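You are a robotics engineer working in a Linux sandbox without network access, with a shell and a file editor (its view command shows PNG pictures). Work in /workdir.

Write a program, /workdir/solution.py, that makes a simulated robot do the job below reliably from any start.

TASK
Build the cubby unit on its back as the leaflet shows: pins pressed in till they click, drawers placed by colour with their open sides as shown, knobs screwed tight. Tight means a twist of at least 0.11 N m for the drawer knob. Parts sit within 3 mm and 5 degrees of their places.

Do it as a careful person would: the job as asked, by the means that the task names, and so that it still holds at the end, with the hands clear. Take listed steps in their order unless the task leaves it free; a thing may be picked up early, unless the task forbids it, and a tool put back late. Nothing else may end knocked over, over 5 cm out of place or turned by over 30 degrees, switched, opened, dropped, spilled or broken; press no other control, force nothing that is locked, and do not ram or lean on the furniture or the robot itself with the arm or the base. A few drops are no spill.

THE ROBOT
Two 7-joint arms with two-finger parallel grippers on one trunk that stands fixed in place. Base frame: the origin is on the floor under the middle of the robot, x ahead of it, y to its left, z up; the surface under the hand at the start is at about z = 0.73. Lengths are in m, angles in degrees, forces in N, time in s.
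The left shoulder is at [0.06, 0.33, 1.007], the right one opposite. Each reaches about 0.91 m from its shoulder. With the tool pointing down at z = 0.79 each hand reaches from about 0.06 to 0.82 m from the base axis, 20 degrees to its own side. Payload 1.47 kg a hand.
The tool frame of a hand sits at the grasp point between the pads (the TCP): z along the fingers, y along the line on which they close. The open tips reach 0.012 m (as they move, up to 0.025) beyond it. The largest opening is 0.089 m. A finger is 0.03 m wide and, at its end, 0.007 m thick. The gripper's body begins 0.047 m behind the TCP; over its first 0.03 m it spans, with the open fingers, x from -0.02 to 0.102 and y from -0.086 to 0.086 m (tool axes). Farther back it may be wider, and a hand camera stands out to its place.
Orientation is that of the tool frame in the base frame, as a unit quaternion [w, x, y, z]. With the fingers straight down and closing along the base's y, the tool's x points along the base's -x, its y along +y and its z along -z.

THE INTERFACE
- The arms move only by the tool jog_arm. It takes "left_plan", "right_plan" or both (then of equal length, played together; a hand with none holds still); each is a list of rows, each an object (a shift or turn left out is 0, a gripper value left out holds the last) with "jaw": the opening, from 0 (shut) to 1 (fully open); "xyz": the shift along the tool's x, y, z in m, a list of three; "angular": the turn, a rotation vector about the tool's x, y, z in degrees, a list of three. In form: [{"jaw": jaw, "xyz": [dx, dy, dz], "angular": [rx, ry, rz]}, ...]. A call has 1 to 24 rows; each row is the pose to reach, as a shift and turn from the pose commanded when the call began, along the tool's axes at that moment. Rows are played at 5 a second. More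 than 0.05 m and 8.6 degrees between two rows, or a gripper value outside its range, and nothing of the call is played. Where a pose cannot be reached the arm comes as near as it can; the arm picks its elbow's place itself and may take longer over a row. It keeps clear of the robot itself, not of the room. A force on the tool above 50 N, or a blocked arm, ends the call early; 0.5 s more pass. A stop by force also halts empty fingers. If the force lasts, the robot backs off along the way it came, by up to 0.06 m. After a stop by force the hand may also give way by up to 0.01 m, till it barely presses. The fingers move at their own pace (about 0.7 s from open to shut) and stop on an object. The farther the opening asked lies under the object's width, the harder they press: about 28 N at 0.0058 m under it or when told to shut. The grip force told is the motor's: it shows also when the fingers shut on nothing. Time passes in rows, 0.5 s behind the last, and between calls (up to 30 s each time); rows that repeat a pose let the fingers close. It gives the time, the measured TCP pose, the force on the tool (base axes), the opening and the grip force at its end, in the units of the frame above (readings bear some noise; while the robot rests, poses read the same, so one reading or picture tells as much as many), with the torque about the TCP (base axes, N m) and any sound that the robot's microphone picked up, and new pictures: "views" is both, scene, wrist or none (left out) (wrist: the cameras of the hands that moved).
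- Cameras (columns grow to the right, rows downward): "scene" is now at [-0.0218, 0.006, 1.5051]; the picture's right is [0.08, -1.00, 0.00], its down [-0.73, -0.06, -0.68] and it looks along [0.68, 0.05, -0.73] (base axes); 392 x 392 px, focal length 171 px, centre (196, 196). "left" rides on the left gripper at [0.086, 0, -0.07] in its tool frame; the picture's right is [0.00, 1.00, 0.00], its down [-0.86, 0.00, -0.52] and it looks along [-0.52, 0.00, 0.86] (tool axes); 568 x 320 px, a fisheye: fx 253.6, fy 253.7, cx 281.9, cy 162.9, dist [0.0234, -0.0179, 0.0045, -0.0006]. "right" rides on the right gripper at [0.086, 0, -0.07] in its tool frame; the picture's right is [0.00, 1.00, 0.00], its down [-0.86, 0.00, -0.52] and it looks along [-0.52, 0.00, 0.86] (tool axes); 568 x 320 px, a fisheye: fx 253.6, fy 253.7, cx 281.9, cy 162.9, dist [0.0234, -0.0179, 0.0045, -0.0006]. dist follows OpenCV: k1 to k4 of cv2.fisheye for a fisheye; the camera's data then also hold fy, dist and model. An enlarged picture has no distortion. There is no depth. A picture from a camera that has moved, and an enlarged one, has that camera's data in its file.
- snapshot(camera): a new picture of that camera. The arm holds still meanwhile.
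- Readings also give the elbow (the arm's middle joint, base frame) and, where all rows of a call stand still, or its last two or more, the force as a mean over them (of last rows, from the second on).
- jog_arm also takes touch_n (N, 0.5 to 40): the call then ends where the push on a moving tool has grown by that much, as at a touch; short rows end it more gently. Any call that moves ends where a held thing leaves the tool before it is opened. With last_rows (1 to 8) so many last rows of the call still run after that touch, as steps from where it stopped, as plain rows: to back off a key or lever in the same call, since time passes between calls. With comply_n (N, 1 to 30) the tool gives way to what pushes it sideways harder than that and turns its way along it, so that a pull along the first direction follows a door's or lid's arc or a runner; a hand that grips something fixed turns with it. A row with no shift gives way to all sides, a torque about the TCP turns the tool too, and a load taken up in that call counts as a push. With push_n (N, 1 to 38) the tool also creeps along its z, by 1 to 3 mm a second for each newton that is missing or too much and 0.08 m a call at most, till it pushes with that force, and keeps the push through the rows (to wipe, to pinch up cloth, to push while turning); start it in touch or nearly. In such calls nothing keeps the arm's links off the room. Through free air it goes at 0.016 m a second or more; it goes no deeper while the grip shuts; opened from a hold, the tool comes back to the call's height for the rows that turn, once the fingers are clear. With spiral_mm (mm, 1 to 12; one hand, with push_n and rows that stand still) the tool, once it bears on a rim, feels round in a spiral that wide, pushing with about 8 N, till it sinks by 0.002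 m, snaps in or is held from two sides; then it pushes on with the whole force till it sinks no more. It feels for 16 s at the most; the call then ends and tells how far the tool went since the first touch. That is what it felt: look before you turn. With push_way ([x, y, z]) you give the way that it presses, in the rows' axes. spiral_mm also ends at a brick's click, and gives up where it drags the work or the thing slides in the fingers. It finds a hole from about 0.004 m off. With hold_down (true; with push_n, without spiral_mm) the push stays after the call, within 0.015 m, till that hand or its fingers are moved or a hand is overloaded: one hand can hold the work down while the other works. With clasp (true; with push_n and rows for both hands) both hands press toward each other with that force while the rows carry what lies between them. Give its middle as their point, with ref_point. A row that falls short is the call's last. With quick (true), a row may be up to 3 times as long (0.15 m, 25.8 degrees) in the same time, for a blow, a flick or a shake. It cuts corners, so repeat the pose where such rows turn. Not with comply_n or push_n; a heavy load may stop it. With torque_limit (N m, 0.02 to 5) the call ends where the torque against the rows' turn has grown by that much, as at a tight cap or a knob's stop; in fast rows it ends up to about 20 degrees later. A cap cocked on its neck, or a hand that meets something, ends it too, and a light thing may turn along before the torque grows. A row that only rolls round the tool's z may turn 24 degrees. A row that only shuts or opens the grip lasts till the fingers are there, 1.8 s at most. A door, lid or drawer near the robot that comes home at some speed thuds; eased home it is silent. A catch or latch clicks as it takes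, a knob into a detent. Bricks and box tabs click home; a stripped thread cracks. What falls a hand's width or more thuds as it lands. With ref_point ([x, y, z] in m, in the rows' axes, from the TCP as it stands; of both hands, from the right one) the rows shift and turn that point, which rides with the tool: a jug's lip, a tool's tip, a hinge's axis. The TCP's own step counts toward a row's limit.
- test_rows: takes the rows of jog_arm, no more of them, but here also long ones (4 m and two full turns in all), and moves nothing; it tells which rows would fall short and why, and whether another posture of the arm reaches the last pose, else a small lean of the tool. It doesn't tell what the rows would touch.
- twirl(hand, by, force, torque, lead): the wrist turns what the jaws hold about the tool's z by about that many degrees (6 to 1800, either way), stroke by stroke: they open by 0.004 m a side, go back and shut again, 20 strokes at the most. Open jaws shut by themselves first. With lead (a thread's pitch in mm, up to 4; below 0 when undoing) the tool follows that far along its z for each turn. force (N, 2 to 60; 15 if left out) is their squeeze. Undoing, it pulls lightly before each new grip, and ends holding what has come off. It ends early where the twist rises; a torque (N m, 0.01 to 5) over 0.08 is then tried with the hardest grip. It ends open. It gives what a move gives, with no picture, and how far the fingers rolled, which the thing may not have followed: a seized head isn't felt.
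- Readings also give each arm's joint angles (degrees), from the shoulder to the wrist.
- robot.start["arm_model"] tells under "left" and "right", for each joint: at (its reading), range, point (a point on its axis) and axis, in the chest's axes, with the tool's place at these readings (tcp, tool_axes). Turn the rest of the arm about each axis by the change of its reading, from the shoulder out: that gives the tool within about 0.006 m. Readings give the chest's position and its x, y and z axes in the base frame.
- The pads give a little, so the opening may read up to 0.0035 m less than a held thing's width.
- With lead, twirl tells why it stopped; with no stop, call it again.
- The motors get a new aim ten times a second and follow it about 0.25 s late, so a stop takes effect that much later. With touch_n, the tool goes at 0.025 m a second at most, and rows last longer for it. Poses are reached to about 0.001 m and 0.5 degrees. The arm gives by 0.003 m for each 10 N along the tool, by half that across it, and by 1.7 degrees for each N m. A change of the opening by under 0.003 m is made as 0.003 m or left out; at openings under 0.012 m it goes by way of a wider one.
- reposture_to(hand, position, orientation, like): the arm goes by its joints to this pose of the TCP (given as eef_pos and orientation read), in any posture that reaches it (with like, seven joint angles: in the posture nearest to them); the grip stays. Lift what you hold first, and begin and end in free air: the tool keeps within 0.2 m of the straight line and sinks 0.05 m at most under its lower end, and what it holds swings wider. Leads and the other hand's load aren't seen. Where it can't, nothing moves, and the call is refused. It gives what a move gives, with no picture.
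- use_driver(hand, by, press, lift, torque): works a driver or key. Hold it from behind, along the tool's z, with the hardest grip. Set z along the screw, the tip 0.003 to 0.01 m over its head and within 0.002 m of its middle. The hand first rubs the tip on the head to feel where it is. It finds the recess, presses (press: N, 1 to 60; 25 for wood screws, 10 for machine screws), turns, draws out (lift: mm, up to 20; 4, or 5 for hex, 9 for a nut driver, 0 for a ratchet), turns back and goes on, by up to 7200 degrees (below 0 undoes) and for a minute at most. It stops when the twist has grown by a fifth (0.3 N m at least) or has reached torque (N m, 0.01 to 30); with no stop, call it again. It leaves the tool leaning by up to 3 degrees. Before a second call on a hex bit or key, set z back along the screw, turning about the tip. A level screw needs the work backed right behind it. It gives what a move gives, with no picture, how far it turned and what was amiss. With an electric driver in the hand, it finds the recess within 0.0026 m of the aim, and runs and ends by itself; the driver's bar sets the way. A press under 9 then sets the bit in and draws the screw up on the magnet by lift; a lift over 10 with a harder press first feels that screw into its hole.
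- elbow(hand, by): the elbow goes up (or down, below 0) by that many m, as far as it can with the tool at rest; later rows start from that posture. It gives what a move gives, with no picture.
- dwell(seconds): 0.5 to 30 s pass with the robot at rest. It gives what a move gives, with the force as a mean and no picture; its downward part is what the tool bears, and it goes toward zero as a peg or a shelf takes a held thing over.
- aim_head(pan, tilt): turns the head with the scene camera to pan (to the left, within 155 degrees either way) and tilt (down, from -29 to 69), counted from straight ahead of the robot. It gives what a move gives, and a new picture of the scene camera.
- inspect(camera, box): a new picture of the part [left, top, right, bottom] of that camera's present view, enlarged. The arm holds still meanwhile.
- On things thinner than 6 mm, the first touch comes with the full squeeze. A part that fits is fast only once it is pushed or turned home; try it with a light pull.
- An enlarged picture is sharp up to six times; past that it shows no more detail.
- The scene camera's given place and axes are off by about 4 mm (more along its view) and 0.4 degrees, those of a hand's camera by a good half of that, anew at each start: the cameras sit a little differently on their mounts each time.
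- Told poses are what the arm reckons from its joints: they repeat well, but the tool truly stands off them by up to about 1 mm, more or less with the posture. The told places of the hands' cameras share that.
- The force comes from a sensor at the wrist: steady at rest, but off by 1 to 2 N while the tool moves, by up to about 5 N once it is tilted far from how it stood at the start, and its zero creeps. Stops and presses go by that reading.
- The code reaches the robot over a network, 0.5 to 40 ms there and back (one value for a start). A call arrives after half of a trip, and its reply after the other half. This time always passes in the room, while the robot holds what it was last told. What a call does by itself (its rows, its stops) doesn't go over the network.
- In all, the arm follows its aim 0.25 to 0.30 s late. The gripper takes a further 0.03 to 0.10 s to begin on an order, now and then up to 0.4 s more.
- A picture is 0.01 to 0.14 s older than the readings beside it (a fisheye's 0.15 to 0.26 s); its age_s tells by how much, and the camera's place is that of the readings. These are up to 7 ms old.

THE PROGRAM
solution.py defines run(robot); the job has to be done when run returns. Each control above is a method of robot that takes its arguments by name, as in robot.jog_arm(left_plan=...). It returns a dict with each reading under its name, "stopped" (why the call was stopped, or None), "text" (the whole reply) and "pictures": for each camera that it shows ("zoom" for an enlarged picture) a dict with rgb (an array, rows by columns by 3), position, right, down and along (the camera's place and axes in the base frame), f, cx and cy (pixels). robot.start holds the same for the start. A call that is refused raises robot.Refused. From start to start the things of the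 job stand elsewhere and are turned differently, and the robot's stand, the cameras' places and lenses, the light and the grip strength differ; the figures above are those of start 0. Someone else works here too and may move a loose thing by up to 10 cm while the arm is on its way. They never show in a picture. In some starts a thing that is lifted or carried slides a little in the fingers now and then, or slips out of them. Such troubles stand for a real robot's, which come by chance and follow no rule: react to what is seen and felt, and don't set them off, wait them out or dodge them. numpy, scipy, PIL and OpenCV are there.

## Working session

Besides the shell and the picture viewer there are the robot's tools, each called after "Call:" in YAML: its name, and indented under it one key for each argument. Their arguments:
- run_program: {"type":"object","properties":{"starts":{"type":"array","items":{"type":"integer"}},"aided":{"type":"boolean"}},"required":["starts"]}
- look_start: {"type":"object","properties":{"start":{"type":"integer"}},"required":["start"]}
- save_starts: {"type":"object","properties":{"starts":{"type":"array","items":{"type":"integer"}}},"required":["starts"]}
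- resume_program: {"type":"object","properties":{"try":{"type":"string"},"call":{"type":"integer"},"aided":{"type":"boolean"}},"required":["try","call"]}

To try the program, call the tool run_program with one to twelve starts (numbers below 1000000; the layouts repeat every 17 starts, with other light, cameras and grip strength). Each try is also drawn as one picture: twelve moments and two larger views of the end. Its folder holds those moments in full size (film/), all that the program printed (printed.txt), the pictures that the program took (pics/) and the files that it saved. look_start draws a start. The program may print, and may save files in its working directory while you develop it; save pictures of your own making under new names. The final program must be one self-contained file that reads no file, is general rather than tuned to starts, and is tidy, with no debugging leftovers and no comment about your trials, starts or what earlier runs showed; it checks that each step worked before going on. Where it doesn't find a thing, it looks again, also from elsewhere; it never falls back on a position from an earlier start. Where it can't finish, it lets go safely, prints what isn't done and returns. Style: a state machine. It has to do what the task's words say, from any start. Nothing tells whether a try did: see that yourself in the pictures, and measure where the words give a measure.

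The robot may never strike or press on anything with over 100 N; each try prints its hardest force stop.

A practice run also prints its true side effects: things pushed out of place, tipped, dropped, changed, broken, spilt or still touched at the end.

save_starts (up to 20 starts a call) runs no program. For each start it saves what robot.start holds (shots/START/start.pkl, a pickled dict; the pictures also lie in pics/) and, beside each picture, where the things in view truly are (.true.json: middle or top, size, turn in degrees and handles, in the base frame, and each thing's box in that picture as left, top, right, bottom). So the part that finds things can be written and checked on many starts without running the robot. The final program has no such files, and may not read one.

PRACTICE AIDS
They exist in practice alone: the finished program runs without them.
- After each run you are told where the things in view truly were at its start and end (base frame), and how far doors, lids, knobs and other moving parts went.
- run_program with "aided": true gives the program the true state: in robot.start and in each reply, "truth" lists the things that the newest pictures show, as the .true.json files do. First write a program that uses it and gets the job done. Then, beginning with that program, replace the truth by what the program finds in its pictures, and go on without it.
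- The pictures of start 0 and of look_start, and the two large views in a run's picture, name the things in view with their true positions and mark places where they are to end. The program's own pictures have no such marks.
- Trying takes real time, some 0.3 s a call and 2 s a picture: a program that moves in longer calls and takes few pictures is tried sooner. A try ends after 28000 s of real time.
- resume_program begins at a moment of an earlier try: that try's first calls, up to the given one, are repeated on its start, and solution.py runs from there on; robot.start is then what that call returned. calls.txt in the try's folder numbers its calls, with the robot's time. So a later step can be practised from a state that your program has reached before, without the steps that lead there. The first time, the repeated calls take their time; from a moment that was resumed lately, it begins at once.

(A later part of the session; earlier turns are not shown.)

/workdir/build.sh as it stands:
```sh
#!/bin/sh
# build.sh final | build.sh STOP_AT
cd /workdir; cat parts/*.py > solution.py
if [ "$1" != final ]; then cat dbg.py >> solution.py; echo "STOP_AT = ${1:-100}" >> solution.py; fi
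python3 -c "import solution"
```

```bash
cd /workdir && cat parts/30_vision.py; cat dbg.py
```

```text
# ---------------------------------------------------------------- vision

BINS = 12
GLARE = 5.35
PALETTE = {
    # The middle and the spread of log brightness, log red / green and log green / blue.
    'wood': ((-0.6, 0.02, 0.02), (1.4, 0.11, 0.14)),
    'beech': ((-0.6, 0.08, 0.08), (1.3, 0.1, 0.14)),
    'black': ((-1.2, -0.05, -0.05), (0.9, 0.14, 0.14)),
    'mat': ((-0.5, -0.17, -0.15), (0.8, 0.09, 0.12)),
    'white': ((0.05, -0.09, -0.2), (0.5, 0.11, 0.13)),
    'brass': ((-0.7, 0.08, 0.52), (1.6, 0.14, 0.28)),
    'red': ((-0.6, 0.6, -0.13), (0.9, 0.3, 0.17)),
    'yellow': ((-0.35, 0.03, 0.62), (1.0, 0.13, 0.45)),
    'green': ((-0.5, -0.56, 0.2), (0.9, 0.25, 0.17)),
    'blue': ((-0.45, -0.42, -0.58), (0.9, 0.25, 0.22)),
}
TONES, SPREADS = np.array([PALETTE[colour] for colour in COLOURS]).transpose(1, 0, 2)
TO_TONE = np.array([[1 / 3, 1, 0], [1 / 3, -1, 1], [1 / 3, 0, -1]])


def told_pose(picture):
    pose = shift(picture['position'])
    axes = np.column_stack([picture['right'], picture['down'], picture['along']])
    pose[:3, :3] = Rotation.from_matrix(axes).as_matrix()
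    return pose


class Camera:
    """A camera's correction: how it sits on its mount, and how it renders the back panel's wood."""

    def __init__(self, slack):
        self.slack = np.repeat(slack, 3)
        self.mount = np.eye(4)
        self.wood = None

    def estimate(self, view):
        """Takes the tone of wood roughly from the brightest part of a picture of the whole kit."""
        tones = view.tones[view.free]
        self.wood = np.median(tones[tones[:, 0] > np.percentile(tones[:, 0], 85)], 0) + (-0.05, 0.08, 0.18)

    def balance(self, views, origin):
        """Takes the tone of wood from the back panel at this pose."""
        points = apply(origin, [(x, y, 0) for x in (-0.06, 0, 0.06) for y in (-0.07, 0, 0.07)])
        spots = [(view, *view.index(view.project(points))) for view in views if view.camera is self]
        if not any(free.any() for *_, free in spots):
            raise Trouble('a camera does not show the back panel')
        self.wood = np.median(np.concatenate([view.tones[row, column][free] for view, row, column, free in spots]), 0)


class View:
    """An enlarged picture, with the solids of the robot that may hide things in it."""

    def __init__(self, picture, camera, screens):
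        self.camera, self.screens = camera, screens
        self.told = told_pose(picture)
        self.focal, self.centre = picture['f'], np.array([picture['cx'], picture['cy']]) - 0.5
        self.image = np.log(cv2.GaussianBlur(picture['rgb'].astype(np.float32), (0, 0), 0.7) + 12)
        self.size = len(self.image)

    @property
    def pose(self):
        return self.told @ self.camera.mount

    @property
    def eye(self):
        return self.pose[:3, 3]

    def move(self, motion):
        self.told, self.screens = motion @ self.told, self.screens.at(motion)

    def project(self, points):
        local = apply(inv(self.pose), points)
        return local[..., :2] / np.maximum(local[..., 2:], 1e-3) * self.focal + self.centre

    def rays(self, pixels):
        flat = (pixels - self.centre) / self.focal
        return np.concatenate([flat, np.ones_like(flat[..., :1])], -1) @ self.pose[:3, :3].T

    def index(self, pixels):
        """Rows and columns of these pixels, and which of them show more than the robot."""
        column, row = np.moveaxis(np.clip(pixels + 0.5, 0, self.size - 1).astype(int), -1, 0)
        return row, column, self.free[row, column]

    def shows(self, point):
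        return self.index(self.project(point))[2]

    @cached_property
    def free(self):
        cells = np.stack(np.meshgrid(*[np.arange(2, self.size, 4.0)] * 2), -1)
        hidden = self.screens.hide(self.eye, self.eye + 2 * self.rays(cells.reshape(-1, 2)), 0.0005)
        free = ~np.kron(hidden.reshape(cells.shape[:2]), np.ones((4, 4), bool))[:self.size, :self.size]
        return ndimage.binary_erosion(free, iterations=3)

    @cached_property
    def tones(self):
        return cv2.GaussianBlur(self.image, (0, 0), 1.2) @ TO_TONE

    @cached_property
    def edges(self):
        """For each direction, how near each pixel is to a clear edge that runs that way."""
        dx, dy = (cv2.Sobel(self.image, -1, *order, scale=1 / 8) for order in ((1, 0), (0, 1)))
        cosine, sine = (cv2.GaussianBlur(part.sum(2), (0, 0), 1) for part in (dy * dy - dx * dx, -2 * dx * dy))
        strength, angle = np.hypot(cosine, sine) ** 0.5, np.arctan2(sine, cosine)
        strength = np.maximum(strength - 2 * np.median(strength), 0)
        strength /= strength + 0.03
        maps = []
        for k in range(BINS):
            near = strength * np.exp(8 * (np.cos(angle - np.float32(2 * np.pi * k / BINS)) - 1))
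            for _ in range(6):
                near = np.maximum(near, 0.72 * cv2.dilate(near, None))
            maps.append(near)
        return (np.array(maps) * 255).astype(np.uint8)

    @cached_property
    def lines(self):
        """The two ends of each straight edge in the picture."""
        finder = cv2.createLineSegmentDetector()
        channels = np.clip((self.image - 2.4) * 80, 0, 255).astype(np.uint8).transpose(2, 0, 1)
        ends = np.concatenate([np.reshape(found, (-1, 2, 2)) for found in
                               (finder.detect(channel.copy())[0] for channel in channels[::2]) if found is not None])
        length = norm(ends[:, 1] - ends[:, 0], axis=1) * self.index(ends.mean(1))[2]
        return ends[np.argsort(-length)[:min(700, (length > 12).sum())]]

    def edge_at(self, pixels, ways):
        row, column, free = self.index(pixels)
        direction = np.rint(np.arctan2(ways[..., 1], ways[..., 0]) * (BINS / np.pi)).astype(int) % BINS
        return self.edges[direction, row, column] / 255, free

    def colour_at(self, pixels, tags):
        row, column, free = self.index(pixels)
        tones = self.tones[row, column]
        off = (tones - self.camera.wood - TONES[tags]) / SPREADS[tags]
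        glint = (tones[..., 0] > GLARE) & (tags == COLOURS.index('brass'))
        return np.maximum(1 / (1 + (off * off).sum(-1) ** 2 / 4), 0.7 * glint), free

    def facing(self, marks, eyes):
        """Which marks face each of the eyes; these are given in the marks' frame."""
        least = np.where(marks.tag < 0, 0, 0.3) * norm(eyes - marks.point[:1].sum(0), axis=-1, keepdims=True)
        first, second = (eyes @ normal.T - (marks.point * normal).sum(1) > least
                         for normal in (marks.first, marks.second))
        return np.where(marks.tag == Marks.OUTLINE, first ^ second, first | second)

    def seen(self, marks, solids):
        """The edge marks in sight, each moved to where its eased edge shows."""
        marks = marks[(marks.tag < 0) & self.facing(marks, self.eye)]
        marks = marks[self.shows(marks.point)]
        if len(marks):
            marks = marks[~solids.hide(self.eye, marks.point)]
        sight, corner = marks.point - self.eye, marks.first + marks.second
        grazing = unit(np.cross(sight, marks.way))
        grazing *= np.sign((grazing * corner).sum(1, keepdims=True))
        on_outline = (sight * marks.first).sum(1) * (sight * marks.second).sum(1) < 0
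        bulge = np.where(on_outline[:, None], grazing, unit(corner))
        return marks.point + marks.radius[:, None] * (bulge - corner), marks.way, on_outline

    def offsets(self, points, ways, reach):
        """How far the picture's edges lie from the points: the normals, the distances and their weights."""
        sight = points - self.eye
        normals = unit(np.cross(sight, ways))
        pixels = self.project(points)
        across, along = ((self.project(points + 1e-4 * way) - pixels) * 1e4 for way in (normals, ways))
        reach = np.maximum(reach, 1.5 / norm(across, axis=1))[:, None]
        steps = np.linspace(-1.5, 1.5, 31) * reach
        spots = pixels[:, None] + steps[..., None] * across[:, None]

        def sample(aside):
            where = (spots + aside[:, None]).astype(np.float32)
            return cv2.remap(self.image, where, None, cv2.INTER_LINEAR, borderMode=cv2.BORDER_REPLICATE)

        slope = norm(sum(sample(k * unit(along) + 0.7 * unit(across)) - sample(k * unit(along) - 0.7 * unit(across))
                         for k in (-1.5, 0, 1.5)), axis=2) / 4.2
        peaks = (slope[:, 1:-1] >= slope[:, :-2]) & (slope[:, 1:-1] >= slope[:, 2:])
        best = (peaks * slope[:, 1:-1] * np.exp(-(steps / reach)[:, 1:-1] ** 2)).argmax(1) + 1
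        rows = np.arange(len(points))
        before, top, after = (slope[rows, best + k] for k in (-1, 0, 1))
        finer = np.clip((before - after) / np.minimum(2 * (before - 2 * top + after), -1e-9), -1, 1)
        weights = (top ** 2 / (top ** 2 + 0.04 ** 2) * norm(np.cross(unit(sight), ways), axis=1)
                   / (1 + (norm(sight, axis=1) / self.focal / 0.0007) ** 2))
        return normals, steps[rows, best] + finer * 0.1 * reach[:, 0], weights


def likeness(marks, poses, views, solids=None, trust=0.0):
    """How well the pictures show the marks at each pose, from 0 to 1.

    It tends to the trust where few marks are in sight, and with trust it bears with colours that a sheen has paled.
    """
    is_edge = marks.tag < 0
    edge_marks, colour_marks = marks[is_edge], marks[~is_edge]
    totals = np.zeros((4, len(poses)))
    for view in views:
        to_camera = inv(view.pose) @ poses
        turned, offset = to_camera[:, :3, :3].transpose(0, 2, 1), to_camera[:, None, :3, 3]
        eyes = -(offset @ to_camera[:, :3, :3])[:, 0]
        for k, some in ((0, edge_marks), (2, colour_marks)):
            shown = view.facing(some, eyes)
            local = (some.point @ turned + offset)[shown]
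            flat = local[:, :2] / np.maximum(local[:, 2:], 1e-3)
            which, mark = np.nonzero(shown)
            if k == 0:
                ways = (some.way @ turned)[shown]
                value, free = view.edge_at(flat * view.focal + view.centre, ways[:, :2] - flat * ways[:, 2:])
            else:
                value, free = view.colour_at(flat * view.focal + view.centre, some.tag[mark])
            if solids is not None and len(local):
                free &= ~solids.hide(view.eye, apply(view.pose, local))
            totals[k:k + 2] += [np.bincount(which, weights, len(poses)) for weights in (value * free, free)]
    edge, colour = ((totals[k] + share * trust) / (totals[k + 1] + share + 1e-9)
                    for k, share in ((0, 0.04 * len(edge_marks)), (2, 0.02 * len(colour_marks))))
    return edge * (colour + (1 - colour) * trust / 2) if len(edge_marks) else colour


def distinct(poses, count):
    """The first so many of the poses that are not much like an earlier one."""
    chosen = poses[:1]
    for pose in poses[1:]:
        if len(chosen) < count and apart(pose, chosen, 0.03).min() > 0.008:
            chosen = np.concatenate([chosen, [pose]])
    return chosen


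def jittered(shape, poses, slack, count, axes):
    """Each pose, and so many random steps from it of about the slack, in the given axes or round its middle."""
    random = np.random.default_rng(round(1e6 * slack[0]))
    steps = random.normal(size=(count, 6)) * slack * (random.random((count, 6)) < 0.7)
    motions = np.array([np.eye(4)] + [shift(step[:3]) @ turn(step[3:]) for step in steps])
    pivots = np.array([shift(apply(pose, shape.middle)) if axes is None else axes for pose in poses])[:, None]
    return pivots @ motions @ inv(pivots) @ poses[:, None]


def climb(shape, poses, views, slack, axes=None, keep=16):
    """The best of the poses, each improved by ever smaller random steps."""
    for marks, count in ((shape.sketch[shape.sketch.tag >= 0], 10000), (shape.sketch, 1500), (shape.sample, 600)):
        scores = [likeness(marks, poses[k:k + 500], views) for k in range(0, len(poses), 500)]
        poses = poses[np.argsort(-np.concatenate(scores))[:count]]
    poses = distinct(poses, keep)
    for scale in (1, 0.7, 0.5, 0.35, 0.2):
        trials = jittered(shape, poses, slack * scale, 24, axes)
        scores = likeness(shape.sample, trials.reshape(-1, 4, 4), views).reshape(len(poses), -1)
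        poses = trials[np.arange(len(poses)), scores.argmax(1)]
    scores = scores.max(1)
    return distinct(poses[np.argsort(-scores)[:np.sum(scores >= 0.45 * scores.max())]], keep)


def refine(shape, pose, views, solids, slack, axes=None, cameras=(), reaches=(0.003, 0.002, 0.0013, 0.001)):
    """Fits the shape's edges to the pictures; the listed cameras are corrected along with it."""
    axes = shift(apply(pose, shape.middle)) if axes is None else axes
    stiffness = np.diag(np.concatenate([slack, *(camera.slack for camera in cameras)]) ** -2.0)
    state = np.concatenate([np.zeros(6), *([*camera.mount[:3, 3], *rotvec(camera.mount)] for camera in cameras)])

    def rates(points, normals, origin):
        return np.hstack([normals @ origin[:3, :3],
                          np.radians(np.cross(points - origin[:3, 3], normals)) @ origin[:3, :3]])

    for reach in reaches:
        now, found = moved(pose, state[:6], axes), []
        for view in views:
            points, ways, on_outline = view.seen(shape.marks.at(now), solids + shape.solids.at(now))
            if len(points):
                normals, offsets, weights = view.offsets(points, ways, reach)
                rows = [rates(points, normals, axes)]
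                rows += [-rates(points, normals, view.pose) * (view.camera is camera) for camera in cameras]
                found.append((np.hstack(rows), offsets, weights * (0.5 + 0.5 * on_outline)))
        if not found:
            break
        rows, offsets, weights = map(np.concatenate, zip(*found))
        step = np.zeros_like(state)
        for width in (1, 0.6, 0.35):
            weighted = rows.T * weights / (1 + ((offsets - rows @ step) / (width * reach)) ** 2) / 0.001 ** 2
            step = np.linalg.solve(weighted @ rows + stiffness, weighted @ offsets - stiffness @ state)
        state = state + step
        for k, camera in enumerate(cameras, 1):
            camera.mount = moved(np.eye(4), state[6 * k:6 * k + 6], np.eye(4))
    return moved(pose, state[:6], axes)


def straight_edges(views, low, high):
    """The straight edges in a box of space that the views agree on, as pairs of ends."""
    found = []
    for a, b in itertools.combinations(views, 2):
        rays = a.rays(a.lines), b.rays(b.lines)
        normal_a, normal_b = (unit(np.cross(ends[:, 0], ends[:, 1])) for ends in rays)
        depth = (normal_b @ (b.eye - a.eye)) / (rays[0] @ normal_b.T + 1e-12)
        middle = a.eye + np.einsum('ikj,ikx->ijx', depth, rays[0]) / 2
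        i, j = np.nonzero(((middle > low) & (middle < high)).all(2) & (abs(normal_a @ normal_b.T) < 0.98))
        ends_a = a.eye + depth[i, :, j, None] * rays[0][i]
        ends_b = b.eye + rays[1][j] * ((normal_a[i] @ (a.eye - b.eye))[:, None]
                                       / (rays[1][j] * normal_a[i, None]).sum(2))[..., None]
< truncated lines 291-329 >
...rder]
        fits = np.all([(span[:, 0] > -0.004) & (span[:, 0] < 0.3 * length) & (span[:, 1] > 0.25 * length)
                       & (span[:, 1] < length + 0.005) for span, length in zip(spans, size)], 0)
        for side, flip_x, flip_z in itertools.product((-1, 1), (1, -1)[:3 - len(shape.symmetry)], (-1, 1)):
            own = axes[fits][:, :, np.argsort(order)]
            x, z = flip_x * own[:, :, 0], flip_z * own[:, :, 2]
            pose = np.tile(np.eye(4), (len(own), 1, 1))
            pose[:, :3] = np.stack([x, np.cross(z, x), z, corner[fits] + axes[fits] @ (size * [1, 1, side] / 2)
                                    + z * shape.size[2] / 2], 2)
            poses.append(pose)
    return np.concatenate(poses)


def round_guesses(shape, views, low, high):
    """Poses at which the shape's head lies where the views show a round spot of its colour."""
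    grid = np.stack(np.meshgrid(*map(np.arange, low, high, [0.004] * 3), indexing='ij'), -1)
    points, tag = grid.reshape(-1, 3), shape.sample.tag[-1]
    colours = [view.colour_at(view.project(points), tag) for view in views]
    count = sum(free for _, free in colours)
    likely = np.nonzero((sum(value * free for value, free in colours) > 0.45 * count) & (count > 1))[0]
    ring, score = np.array([turn(Z, degrees)[:2, 0] for degrees in range(0, 360, 30)]), np.zeros(len(points))
    for view, (colour, _) in zip(views, colours):
        radius = 0.53 * shape.size[0] * view.focal / norm(points[likely] - view.eye, axis=1)
        value, free = view.edge_at(view.project(points[likely])[:, None] + radius[:, None, None] * ring,
                                   ring[:, ::-1] * [-1, 1])
        score[likely] += (value * free).mean(1) * colour[likely] / (count[likely] + 1)
    score *= score == ndimage.maximum_filter(score.reshape(grid.shape[:3]), 5).ravel()
    leans = [turn(Z, heading) @ turn(Y, lean) for lean, step in ((0, 360), (45, 45), (90, 30), (135, 90), (180, 360))
             for heading in range(0, 360, step)]
    return np.array([shift(points[k]) @ lean @ shift(-shape.middle) for k in np.argsort(-score)[:40] for lean in leans])


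def anyhow(shape):
    """The slack of a pose that is free in every way."""
    return np.repeat([0.003, 0.25 / max(shape.size)], 3)


def sliding(shape):
    """The slack of a pose that rests on a level."""
    return anyhow(shape) * [1, 1, 0.01, 0.002, 0.002, 1]


def match(shape, pose, views, solids, trust=0.0):
    return likeness(shape.marks, pose[None], views, solids + shape.solids.at(pose), trust)[0]


def locate(shape, pose, views, solids, slack, axes=None):
    """A pose corrected as far as the pictures call for it, and how well it then shows."""
    starts = (pose, *climb(shape, jittered(shape, pose[None], slack, 400, axes)[0], views, slack / 3, axes, keep=2))
    poses = np.array([pose, *(refine(shape, start, views, solids, slack / 3, axes) for start in starts)])
    scores = np.array([match(shape, other, views, solids, trust=0.65) for other in poses])
    best = (scores - np.minimum(12 * apart(poses, pose), 0.12) - 0.03 * (apart(poses, pose) == 0)).argmax()
    return poses[best], scores[best]


def levelled(shape, pose, levels):
    """The pose squarely at rest on one of the levels, if it nearly is so."""
    axis = 2 if shape.is_round else abs(pose[2, :3]).argmax()
    up, middle = pose[:3, axis] * np.sign(pose[2, axis]), shift(apply(pose, shape.middle))
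    if angle_between(up, Z) > (25 if shape.is_round else 10):
        return None
    pose = moved(pose, [0, 0, 0, *unit(np.cross(up, Z)) * angle_between(up, Z)], middle)
    rise = min(np.array(levels) - shape.solids.at(pose).bottom(), key=abs)
    return raised(pose, rise) if abs(rise) < 0.006 else None


def openness(pose, views, solids):
    """How much the pictures speak for a drawer's open side being as in this pose.

    Inner corners show all along an open side, and it is dark under the front; a shadow comes up from the foot.
    """
    evidence = 0
    for view in views:
        aside, facing, _ = unit(apply(pose, (0, -0.025, -0.04)) - view.eye) @ pose[:3, :3]
        half = 0.021 - 0.002 * abs(aside) / max(facing, 0.18)
        points = apply(pose, [(x, -0.0255, z) for z in np.linspace(-0.017, -0.068, 18)
                              for x in np.linspace(-half, half, 27)])
        row, column, free = view.index(view.project(points))
        in_sight = (free & ~solids.hide(view.eye, points, 0.001)).reshape(18, -1).all(1)
        lines = view.image[row, column, 0].reshape(18, -1)[in_sight]
        if len(lines) > 7:
            contrast = np.exp(np.log(abs(lines[:, 2:] - lines[:, :-2]).max(1) + 0.01).mean())
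            gloom = np.percentile(lines, 90) - np.percentile(lines[:len(lines) // 3 + 1], 15) + 0.03
            verdict = np.interp(contrast * gloom, [0.03, 0.06, 0.13], [-1, 0, 1])
            evidence += np.interp(facing, [0.18, 0.3], [0, 1.5]) * verdict
    return evidence


def settle(shape, pose, views, solids, levels):
    """Yields a rough pose made exact, freely and at rest on a level, each time with its merit and its slack."""
    pose = refine(shape, pose, views, solids, anyhow(shape))
    yield 0.88 * match(shape, pose, views, solids) + 0.02 * pose[2, 2], pose, anyhow(shape) / 3
    pose = levelled(shape, pose, levels)
    if pose is not None:
        pose = refine(shape, pose, views, solids, sliding(shape))
        yield match(shape, pose, views, solids) + 0.02 * pose[2, 2], pose, sliding(shape)


def guesses(shapes, views, low, high):
    """Yields the shapes that may be in a box of space, each with a rough pose."""
    ends = None
    for shape in shapes:
        if shape.is_round:
            poses = round_guesses(shape, views, low, high)
        else:
            ends = straight_edges(views, low, high) if ends is None else ends
            poses = box_guesses(shape, ends)
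        middles = (poses @ [*shape.middle, 1])[:, :3]
        poses = poses[middles[:, 2] - abs(poses[:, 2, :3]) @ shape.size / 2 > low[2] - 0.006]
        if len(poses):
            for pose in climb(shape, poses, views, anyhow(shape), keep=40 if shape.is_round else 16):
                yield from ((shape, pose @ flip) for flip in (np.eye(4), *shape.flips))


# ======== practice only
import pickle, time, traceback, builtins
_log = open('log.txt', 'w'); _J = [None]; _N = [0]
np.set_printoptions(suppress=True, linewidth=220, precision=1, legacy='1.25')
def log(*a):
    j = _J[0]; _log.write(('%6.1f ' % j.rig.readings['t'] if j else '') + ' '.join(map(str, a)) + '\n'); _log.flush()
def print(*a): log('!!', *a)
def pstr(p):
    w = _J[0].world; q = inv(w.origin) @ p if w else p
    return '%s y%.0f t%.1f' % ((q[:3, 3] * 1e3).round(1), bearing(q[:3, 0]), angle_between(Z, q[:3, 2]))
def truth_err(part):
    T = _J[0].rig.readings.get('truth') or []
    lo, hi = part.solids.bounds(); c = (lo.min(0) + hi.max(0)) / 2
    key = part.shape.name.split()[-1] if part.shape not in DRAWERS.values() else part.shape.name
    key = {'panel': 'side', 'board': 'shelf'}.get(key, key)
    T = [t for t in T if key in t['name'] and (key != 'knob' or 'small' not in t['name']) and norm(c - t['centre']) < .03]
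    if not T: return ''
    t = min(T, key=lambda t: norm(c - t['centre']))
    return 'ERR%s ty%s tt%s' % (((c - t['centre']) * 1e3).round(1), t['yaw'], t['tilt'])
_pic = Eyes.picture
def picture(self, arm, point, radius):
    v = _pic(self, arm, point, radius); v.n = _N[0]; _N[0] += 1
    p = dict(self.rig.readings['pictures']['zoom']); ok, p['rgb'] = cv2.imencode('.png', p['rgb'])
    pickle.dump((p, arm.side if arm else 'scene', v.screens.columns, self.rig.readings.get('truth')), open('v%03d.pkl' % v.n, 'wb'))
    return v
Eyes.picture = picture
def dump(name, extra):
    j = _J[0]; w = j.world
    pickle.dump(dict(origin=w.origin, props=[p.columns for p in w.props], colours=w.colours, parts=[(p.shape.name, p.pose, p.slack) for p in w.parts],
                     steps=[(w.parts.index(s.part) if s.part in w.parts else None, s.fast) for s in w.steps],
                     cams={k: (c.mount, c.wood) for k, c in j.eyes.cameras.items()}, **extra), open(name + '.pkl', 'wb'))
_conf = World.confirm; _quiet = [0]
def confirm(self, part, views, axes=None, least=0.3):
    before = part.pose
    if not _quiet[0]: dump('c%03d' % views[0].n, dict(views=[v.n for v in views], part=self.parts.index(part), axes=axes))
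    ok = _conf(self, part, views, axes, least)
    s0, s1 = (match(part.shape, p, views, self.solids(part), .65) for p in (before, part.pose))
    d = (part.pose - before)[:3, 3] * 1e3
    if not _quiet[0] or not ok or norm(d) > 2:
        log('  confirm', part.shape.name, [v.n for v in views], ok, '%.2f>%.2f' % (s0, s1), 'd', d, 'rot %.1f' % (angle_between(before[:3, 2], part.pose[:3, 2])), pstr(part.pose), truth_err(part), *([(part.votes - part.votes[0]).round(2).tolist()] if part.votes.any() else []))
    return ok
World.confirm = confirm
_al = World.align
def align(self, views):
    dump('a%03d' % views[0].n, dict(views=[v.n for v in views])); o = self.origin; t = views[1].told
    _al(self, views); q = inv(o) @ self.origin; m = inv(o) @ views[1].told @ inv(t) @ o
    log('  align', (q[:2, 3] * 1e3).round(1), '%.2f' % bearing(q[:3, 0]), 'aside', (m[:3, 3] * 1e3).round(1), 'eye', (apply(inv(o), views[1].eye) * 1e3).round(0))
World.align = align
_upd = World.update
def update(self, views, centre, reach, least):
    dump('u%03d' % views[0].n, dict(views=[v.n for v in views], centre=centre, least=least))
    t = time.process_time(); old = list(self.parts); _quiet[0] = 1; _upd(self, views, centre, reach, least); _quiet[0] = 0
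    log('  update', [v.n for v in views], pstr(shift(centre)), 'cpu %.0f' % (time.process_time() - t), 'missing', {k.name: n for k, n in self.missing().items()})
    for p in self.parts:
        if p not in old: log('    +', p.shape.name, '%.2f' % match(p.shape, p.pose, views, self.solids(p)), pstr(p.pose), truth_err(p))
World.update = update
_call = Rig.call; _C = [0]
def call(self, tool, **kw):
    _C[0] += 1
    r = _call(self, tool, **kw)
    heard = [l for l in r['text'].split('\n') if 'heard' in l]
    if r['stopped'] or heard or tool in ('twirl', 'reposture_to') or 'spiral_mm' in kw or 'fall short' in r['text']:
        a = _J[0].arm; a = next((b for b in self.arms if b.side == kw.get('hand') or b.side + '_plan' in kw), a)
        log('   #%d' % _C[0], tool, {k: v for k, v in kw.items() if 'plan' not in k and k not in ('push_way', 'position', 'orientation', 'hand')}, (r['stopped'] or (r['text'] if tool == 'test_rows' else '')).split('; the commanded')[0].replace('the force on the tool changed by as much as was asked', 'touch')[:170], heard, 'tcp', pstr(a.pose).split(' y')[0], 'w%.1f' % (a.opening * 1e3), *([a.reading('joint angles')] if tool in ('test_rows', 'reposture_to') else []))
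    return r
Rig.call = call
def _wrap(name):
    f = getattr(Job, name)
    def g(self):
        _J[0] = self; t = time.process_time()
        if name == 'choose' and self.world.steps:
            k = next((i for i, s in enumerate(self.world.steps) if not s.done), 99)
            if k >= STOP_AT: return State.REVIEW if k == 99 else State.FINISH
        if name not in ('choose', 'route', 'check'): log(name.upper(), '#%d' % _C[0])
        if sum(self.troubles.values()) >= MAX_TROUBLES and name not in ('finish',): return State.FINISH
        s = f(self)
        if name == 'choose' and s is State.PICK:
            a, part, g = self.hold; tool = part.pose @ g; leg = self.routes.legs[self.rig.arms.index(a)][self.nearest_grasp()]
            log('STEP', self.world.steps.index(self.step), part.shape.name, a.side, pstr(part.pose), 'lean %.0f roll %.0f' % (angle_between(-Z, tool[:3, 2]), a.roll_for(tool)), 'g', g[:3, 3] * 1e3, 'w%.0f' % (self.width * 1e3), leg.kind.name, '%.1f' % leg.cost, 'cpu %.1f' % (time.process_time() - t))
        if name == 'route': log('  leg', self.leg.kind.name, pstr(self.leg.goal), '%.1f' % self.leg.cost)
        if name == 'calibrate': log(self.world.origin[:3, 3] * 1e3, self.world.colours, *[(k, (c.mount[:3, 3] * 1e3).round(1), rotvec(c.mount).round(2).tolist(), c.wood.round(2).tolist()) for k, c in self.eyes.cameras.items()])
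        if name == 'read_leaflet' and STOP_AT == -2 or name == 'calibrate' and STOP_AT == -1: builtins.print(self.world.origin[:2, 3] * 1e3, self.world.colours); return State.DONE
        return s
    setattr(Job, name, g)
for _s in State:
    if _s is not State.DONE: _wrap(_s.name.lower())
DROPS = {}; _rng = []; _left = [None, None]
_play = Arm.play
def play(self, poses, opening=None, **o):
    j = _J[0]
    if DROPS and j and j.holding and j.hold.arm is self and not o and opening is None and len(poses) > 2:
        if not _rng: _rng.append(np.random.default_rng(SEED + int(1e6 * abs(j.world.origin[0, 3])) % 100000))
        if _left[0] is not j.step:
            _left[:] = j.step, (int(_rng[0].choice([2, 3, 4, 5, 6, 7, 8, 9, 10, 11, 12, 13])) if _rng[0].random() < DROPS.get(j.step.shape.name.split()[-1], 0) else 10 ** 6)
        if _left[1] < len(poses):
            k = _left[1]; _left[1] = 10 ** 6; poses = poses[:k + 2][:20]
            plan = self.plan(poses); rows = plan[self.side + '_plan']
            for r in rows[max(0, len(rows) - 3):]: r['jaw'] = (self.opening + .012) / FULL_OPENING
            r = self.rig.call('jog_arm', **plan); self.aim = self.pose; _play(self, [self.aim] * 2); r = _play(self, [self.aim], 0.0)
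            log('  INJECTED DROP at', pstr(self.pose)); r['stopped'] = 'dropped'; return r
        _left[1] -= len(poses)
    return _play(self, poses, opening, **o)
Arm.play = play
RESUME = None; SEED = 0
def _resume(robot):
    import base64
    d, start = pickle.loads(base64.b64decode(RESUME)); now = robot.start
    class R:
        Refused = robot.Refused
        def __getattr__(self, k): return getattr(robot, k)
    r = R(); r.start = start; start['pictures'] = {k: dict(p, rgb=np.zeros(p['rgb'])) for k, p in start['pictures'].items()}
    j = Job(r); j.rig.readings.update(now); _J[0] = j
    for a in j.rig.arms: a.aim = a.pose
    SH = {s.name: s for s in [PANEL, SIDE, SHELF, DIVIDER, PIN, KNOB, PIN_BLOCK, *DRAWERS.values()]}
    w = j.world = World(d['origin']); w.props = [Solids(*c) for c in d['props']]; w.colours = d['colours']
    w.parts = [Part(SH[n], p, s) for n, p, s in d['parts']]; w.steps = leaflet_steps(w.origin, w.colours)
    for s, (k, f) in zip(w.steps, d['steps']): s.part = None if k is None else w.parts[k]; s.fast = s.tried = f
    for k, (m, wood) in d['cams'].items(): j.eyes.cameras[k].mount = m; j.eyes.cameras[k].wood = wood
    j.find_kit = lambda: State.CHOOSE
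    j.run()
_run = run; MAX_TROUBLES = 6
def run(robot):
    try: _resume(robot) if RESUME else _run(robot)
    except Exception: log(traceback.format_exc()); builtins.print('CRASH')
    j = _J[0]; builtins.print('done', sum(s.done for s in j.world.steps), 'troubles', sum(j.troubles.values()))
```

```bash
cd /workdir && cat ed.py off.py t26.py mkres.py; ls runs | tail -50 | tr '\n' ' '; for r in runs/03[0-3]_*; do grep -h '!!' $r/log.txt | sed 's/^ *[0-9.]* //' ; done | sed 's/\(red\|green\|blue\|yellow\) drawer/drawer/; s/\(left\|right\) //' | cut -c1-90 | sort | uniq -c | sort -rn | head -50
```

```text
import glob
def sub(a,b,count=1):
    hits=[p for p in sorted(glob.glob('/workdir/parts/*.py'))+['/workdir/dbg.py'] if a in open(p).read()]
    assert len(hits)==1,(hits,a[:80])
    s=open(hits[0]).read(); assert count==0 or s.count(a)==count,(s.count(a),a[:80])
    open(hits[0],'w').write(s.replace(a,b))
def between(a,b,new):
    hits=[p for p in sorted(glob.glob('/workdir/parts/*.py'))+['/workdir/dbg.py'] if a in open(p).read()]
    assert len(hits)==1,(hits,a[:80])
    s=open(hits[0]).read(); i=s.index(a); j=s.index(b,i) if b else len(s)
    open(hits[0],'w').write(s[:i]+new+s[j:])
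# offline loader for debug dumps
import pickle, glob, sys, time, os
src=''.join(open(f).read() for f in sorted(glob.glob('/workdir/parts/*.py')))
exec(compile(src,'parts','exec'))
np.set_printoptions(suppress=True, linewidth=220, precision=1, legacy='1.25')
SH={s.name:s for s in [PANEL,SIDE,SHELF,DIVIDER,PIN,KNOB,PIN_BLOCK,*DRAWERS.values()]}
def load(path):
    d=pickle.load(open(path,'rb')); folder=os.path.dirname(path)
    w=World(d['origin']); w.props=[Solids(*c) for c in d['props']]; w.colours=d['colours']
    w.parts=[Part(SH[n],p,s) for n,p,s in d['parts']]
    w.steps=leaflet_steps(w.origin,w.colours)
    for s,(k,f) in zip(w.steps,d['steps']): s.part=None if k is None else w.parts[k]; s.fast=f
    cams={}
    for k,(m,wood) in d['cams'].items():
        cams[k]=Camera((.002,.3)); cams[k].mount=m; cams[k].wood=wood
    views=[getview(folder,n,cams) for n in d['views']]
    d['cams']=cams
    return w,views,d
def getview(folder,n,cams):
    p,name,scr,truth=pickle.load(open('%s/v%03d.pkl'%(folder,n),'rb'))
    p['rgb']=cv2.imdecode(p['rgb'],1)
    v=View(p,cams[name],Solids(*scr)); v.rgb=p['rgb']; v.truth=truth; v.n=n; v.name=name
    return v
def pstr(w,p):
    q=inv(w.origin)@p
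    return '%s y%.0f t%.1f'%((q[:3,3]*1e3).round(1),bearing(q[:3,0]),angle_between(Z,q[:3,2]))
def terr(part,views):
    T=[t for v in views for t in (v.truth or [])]
    lo,hi=part.solids.bounds(); c=(lo.min(0)+hi.max(0))/2
    key=part.shape.name.split()[-1] if part.shape not in DRAWERS.values() else part.shape.name
    key={'panel':'side','board':'shelf'}.get(key,key)
    T=[t for t in T if key in t['name'] and (key!='knob' or 'small' not in t['name']) and norm(c-t['centre'])<.03]
    if not T: return None,''
    t=min(T,key=lambda t:norm(c-t['centre']))
    return norm(c-t['centre'])*1e3,'ERR%s ty%s tt%s'%(((c-t['centre'])*1e3).round(1),t['yaw'],t['tilt'])
def draw(views,items,w,out='tmp/a.png',cols=2,scale=1.0,crop=None):
    from tools import montage
    L=[]
    for v in views:
        S=2; im=cv2.resize(v.rgb[...,::-1].copy(),None,fx=S,fy=S,interpolation=cv2.INTER_CUBIC)
        for k,(shape,pose) in enumerate(items):
            pts,_,_=v.seen(shape.marks.at(pose),shape.solids.at(pose))
            for u in v.project(pts): cv2.circle(im,tuple(((u+.5)*S).astype(int).tolist()),1,[(0,0,255),(0,255,0),(255,0,0),(255,0,255),(0,255,255)][k%5],-1)
        if crop is not None:
            u=((v.project(crop[0])+.5)*S).astype(int); h=int(crop[1]*v.focal/norm(crop[0]-v.eye)*S)
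            im=cv2.copyMakeBorder(im,2000,2000,2000,2000,cv2.BORDER_CONSTANT)[u[1]+2000-h:u[1]+2000+h,u[0]+2000-h:u[0]+2000+h]
        L.append(cv2.resize(im,(int(640*scale),)*2,interpolation=cv2.INTER_AREA))
    montage(L,out,cols,1.0)
# replay choose on a dump (state after the update)
from off import *
class FakeRig: pass
def job_for(f,update=True):
    w,views,d=load(f)
    if update and 'centre' in d: w.update(views,d['centre'],AREA_REACH,d['least'])
    class R: start=pickle.load(open(glob.glob('shots/*/start.pkl')[0],'rb'))
    j=Job(R); j.world=w; return j,views
if __name__=='__main__':
  for f in sys.argv[1:]:
    j,views=job_for('runs/%s.pkl'%f); w=j.world; t=time.time()
    try: s=j.choose()
    except Trouble as e: print(f,'TROUBLE',e); continue
    if s is not State.PICK: print(f,s); continue
    a,part,g=j.hold; tool=part.pose@g; leg=j.routes.legs[j.rig.arms.index(a)][j.nearest_grasp()]
    print(f,w.steps.index(j.step),part.shape.name,a.side,pstr(w,part.pose),'lean %.0f'%angle_between(-Z,tool[:3,2]),'g',g[:3,3]*1e3,'w%.0f'%(j.width*1e3),leg.kind.name,pstr(w,leg.goal),'%.1f'%leg.cost,'%.1fs'%(time.time()-t))
# mkres.py RUN STEP STOP 'extra python' : builds a resuming solution, prints the call number
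import sys,re,pickle,base64,os,glob
run,step,stop,extra=sys.argv[1:5]
L=open('runs/%s/log.txt'%run).read().split('\n')
i=next(i for i,l in enumerate(L) if re.search(r' STEP %s '%step,l))
call=int(re.search(r'#(\d+)',L[i+1])[1])
n=int(next(re.search(r'\[(\d+)',l)[1] for l in L[i::-1] if 'confirm' in l))
d=pickle.load(open('runs/%s/c%03d.pkl'%(run,n),'rb'))
start=pickle.load(open('shots/%s/start.pkl'%run.split('start')[1],'rb'))
start['pictures']={k:dict(p,rgb=p['rgb'].shape) for k,p in start['pictures'].items()}
os.system('./build.sh %s'%stop)
open('solution.py','a').write('RESUME = %r\n%s\n'%(base64.b64encode(pickle.dumps((d,start))),extra))
print('call',call)
022_start39 024_start33 025_start33 026_start40 026_start41 026_start42 026_start43 026_start44 026_start45 026_start46 026_start47 026_start48 026_start49 027_start50 027_start51 027_start52 027_start53 027_start54 027_start55 027_start56 027_start57 027_start58 027_start59 029_start58 030_start58 031_start58 032_start60 032_start61 032_start62 032_start63 032_start64 032_start65 032_start66 032_start67 032_start68 032_start69 032_start70 032_start71 033_start72 033_start73 033_start74 033_start75 033_start76 033_start77 033_start78 033_start79 033_start80 033_start81 033_start82 033_start83      38 !! FIT: the hand was stopped: dropped
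     31 !! CHOOSE: there is no shelf board that a hand can take
     13 !! FIT: the shelf board does not go in
     12 !! The cubby unit is built.
      9 !! Not done: knob, knob, knob, knob.
      7 !! HAND_OVER: the other hand missed the part
      5 !! PICK: the hand was stopped: dropped
      5 !! HAND_OVER: the arm cannot get there
      4 !! HAND_OVER: the hand was stopped: dropped
      3 !! SET_DOWN: the hand was stopped: dropped
      3 !! PICK: the side panel is not where it was
      3 !! FIT: the side panel is no longer held
      3 !! FIT: the hand fell short
      2 !! PICK: the hand was stopped: stopped in row 3 (right hand): the held thing left the tool
      2 !! PICK: the hand was stopped: stopped in row 3 (left hand): the held thing left the tool;
      2 !! PICK: the fingers missed the knob
      2 !! PICK: the fingers missed the drawer
      2 !! PICK: the drawer is not where it was
      2 !! Not done: shelf board, shelf board, shelf board, locking pin, locking pin, locking pin,
      2 !! FASTEN: the shelf board did not go home
      1 !! SET_DOWN: the hand was stopped: stopped in row 19 (right hand): the held thing left the
      1 !! PICK: the fingers missed the shelf board
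      1 !! PICK: the fingers met something on their way
      1 !! PICK: the divider is not where it was
      1 !! PICK: the arm cannot get there
      1 !! Not done: shelf board, shelf board, locking pin, locking pin, locking pin, locking pin,
      1 !! Not done: shelf board, locking pin, locking pin, locking pin, locking pin, divider, div
      1 !! HAND_OVER: the hand was stopped: stopped in row 10 (right hand): the held thing left th
      1 !! FIT: the hand was stopped: stopped in row 2 (right hand): the force on the tool passed 
      1 !! FIT: the hand was stopped: stopped in row 19 (right hand): the held thing left the tool
      1 !! CHOOSE: there is no side panel that a hand can takegrep: runs/031_start58/log.txt: No such file or directory
```

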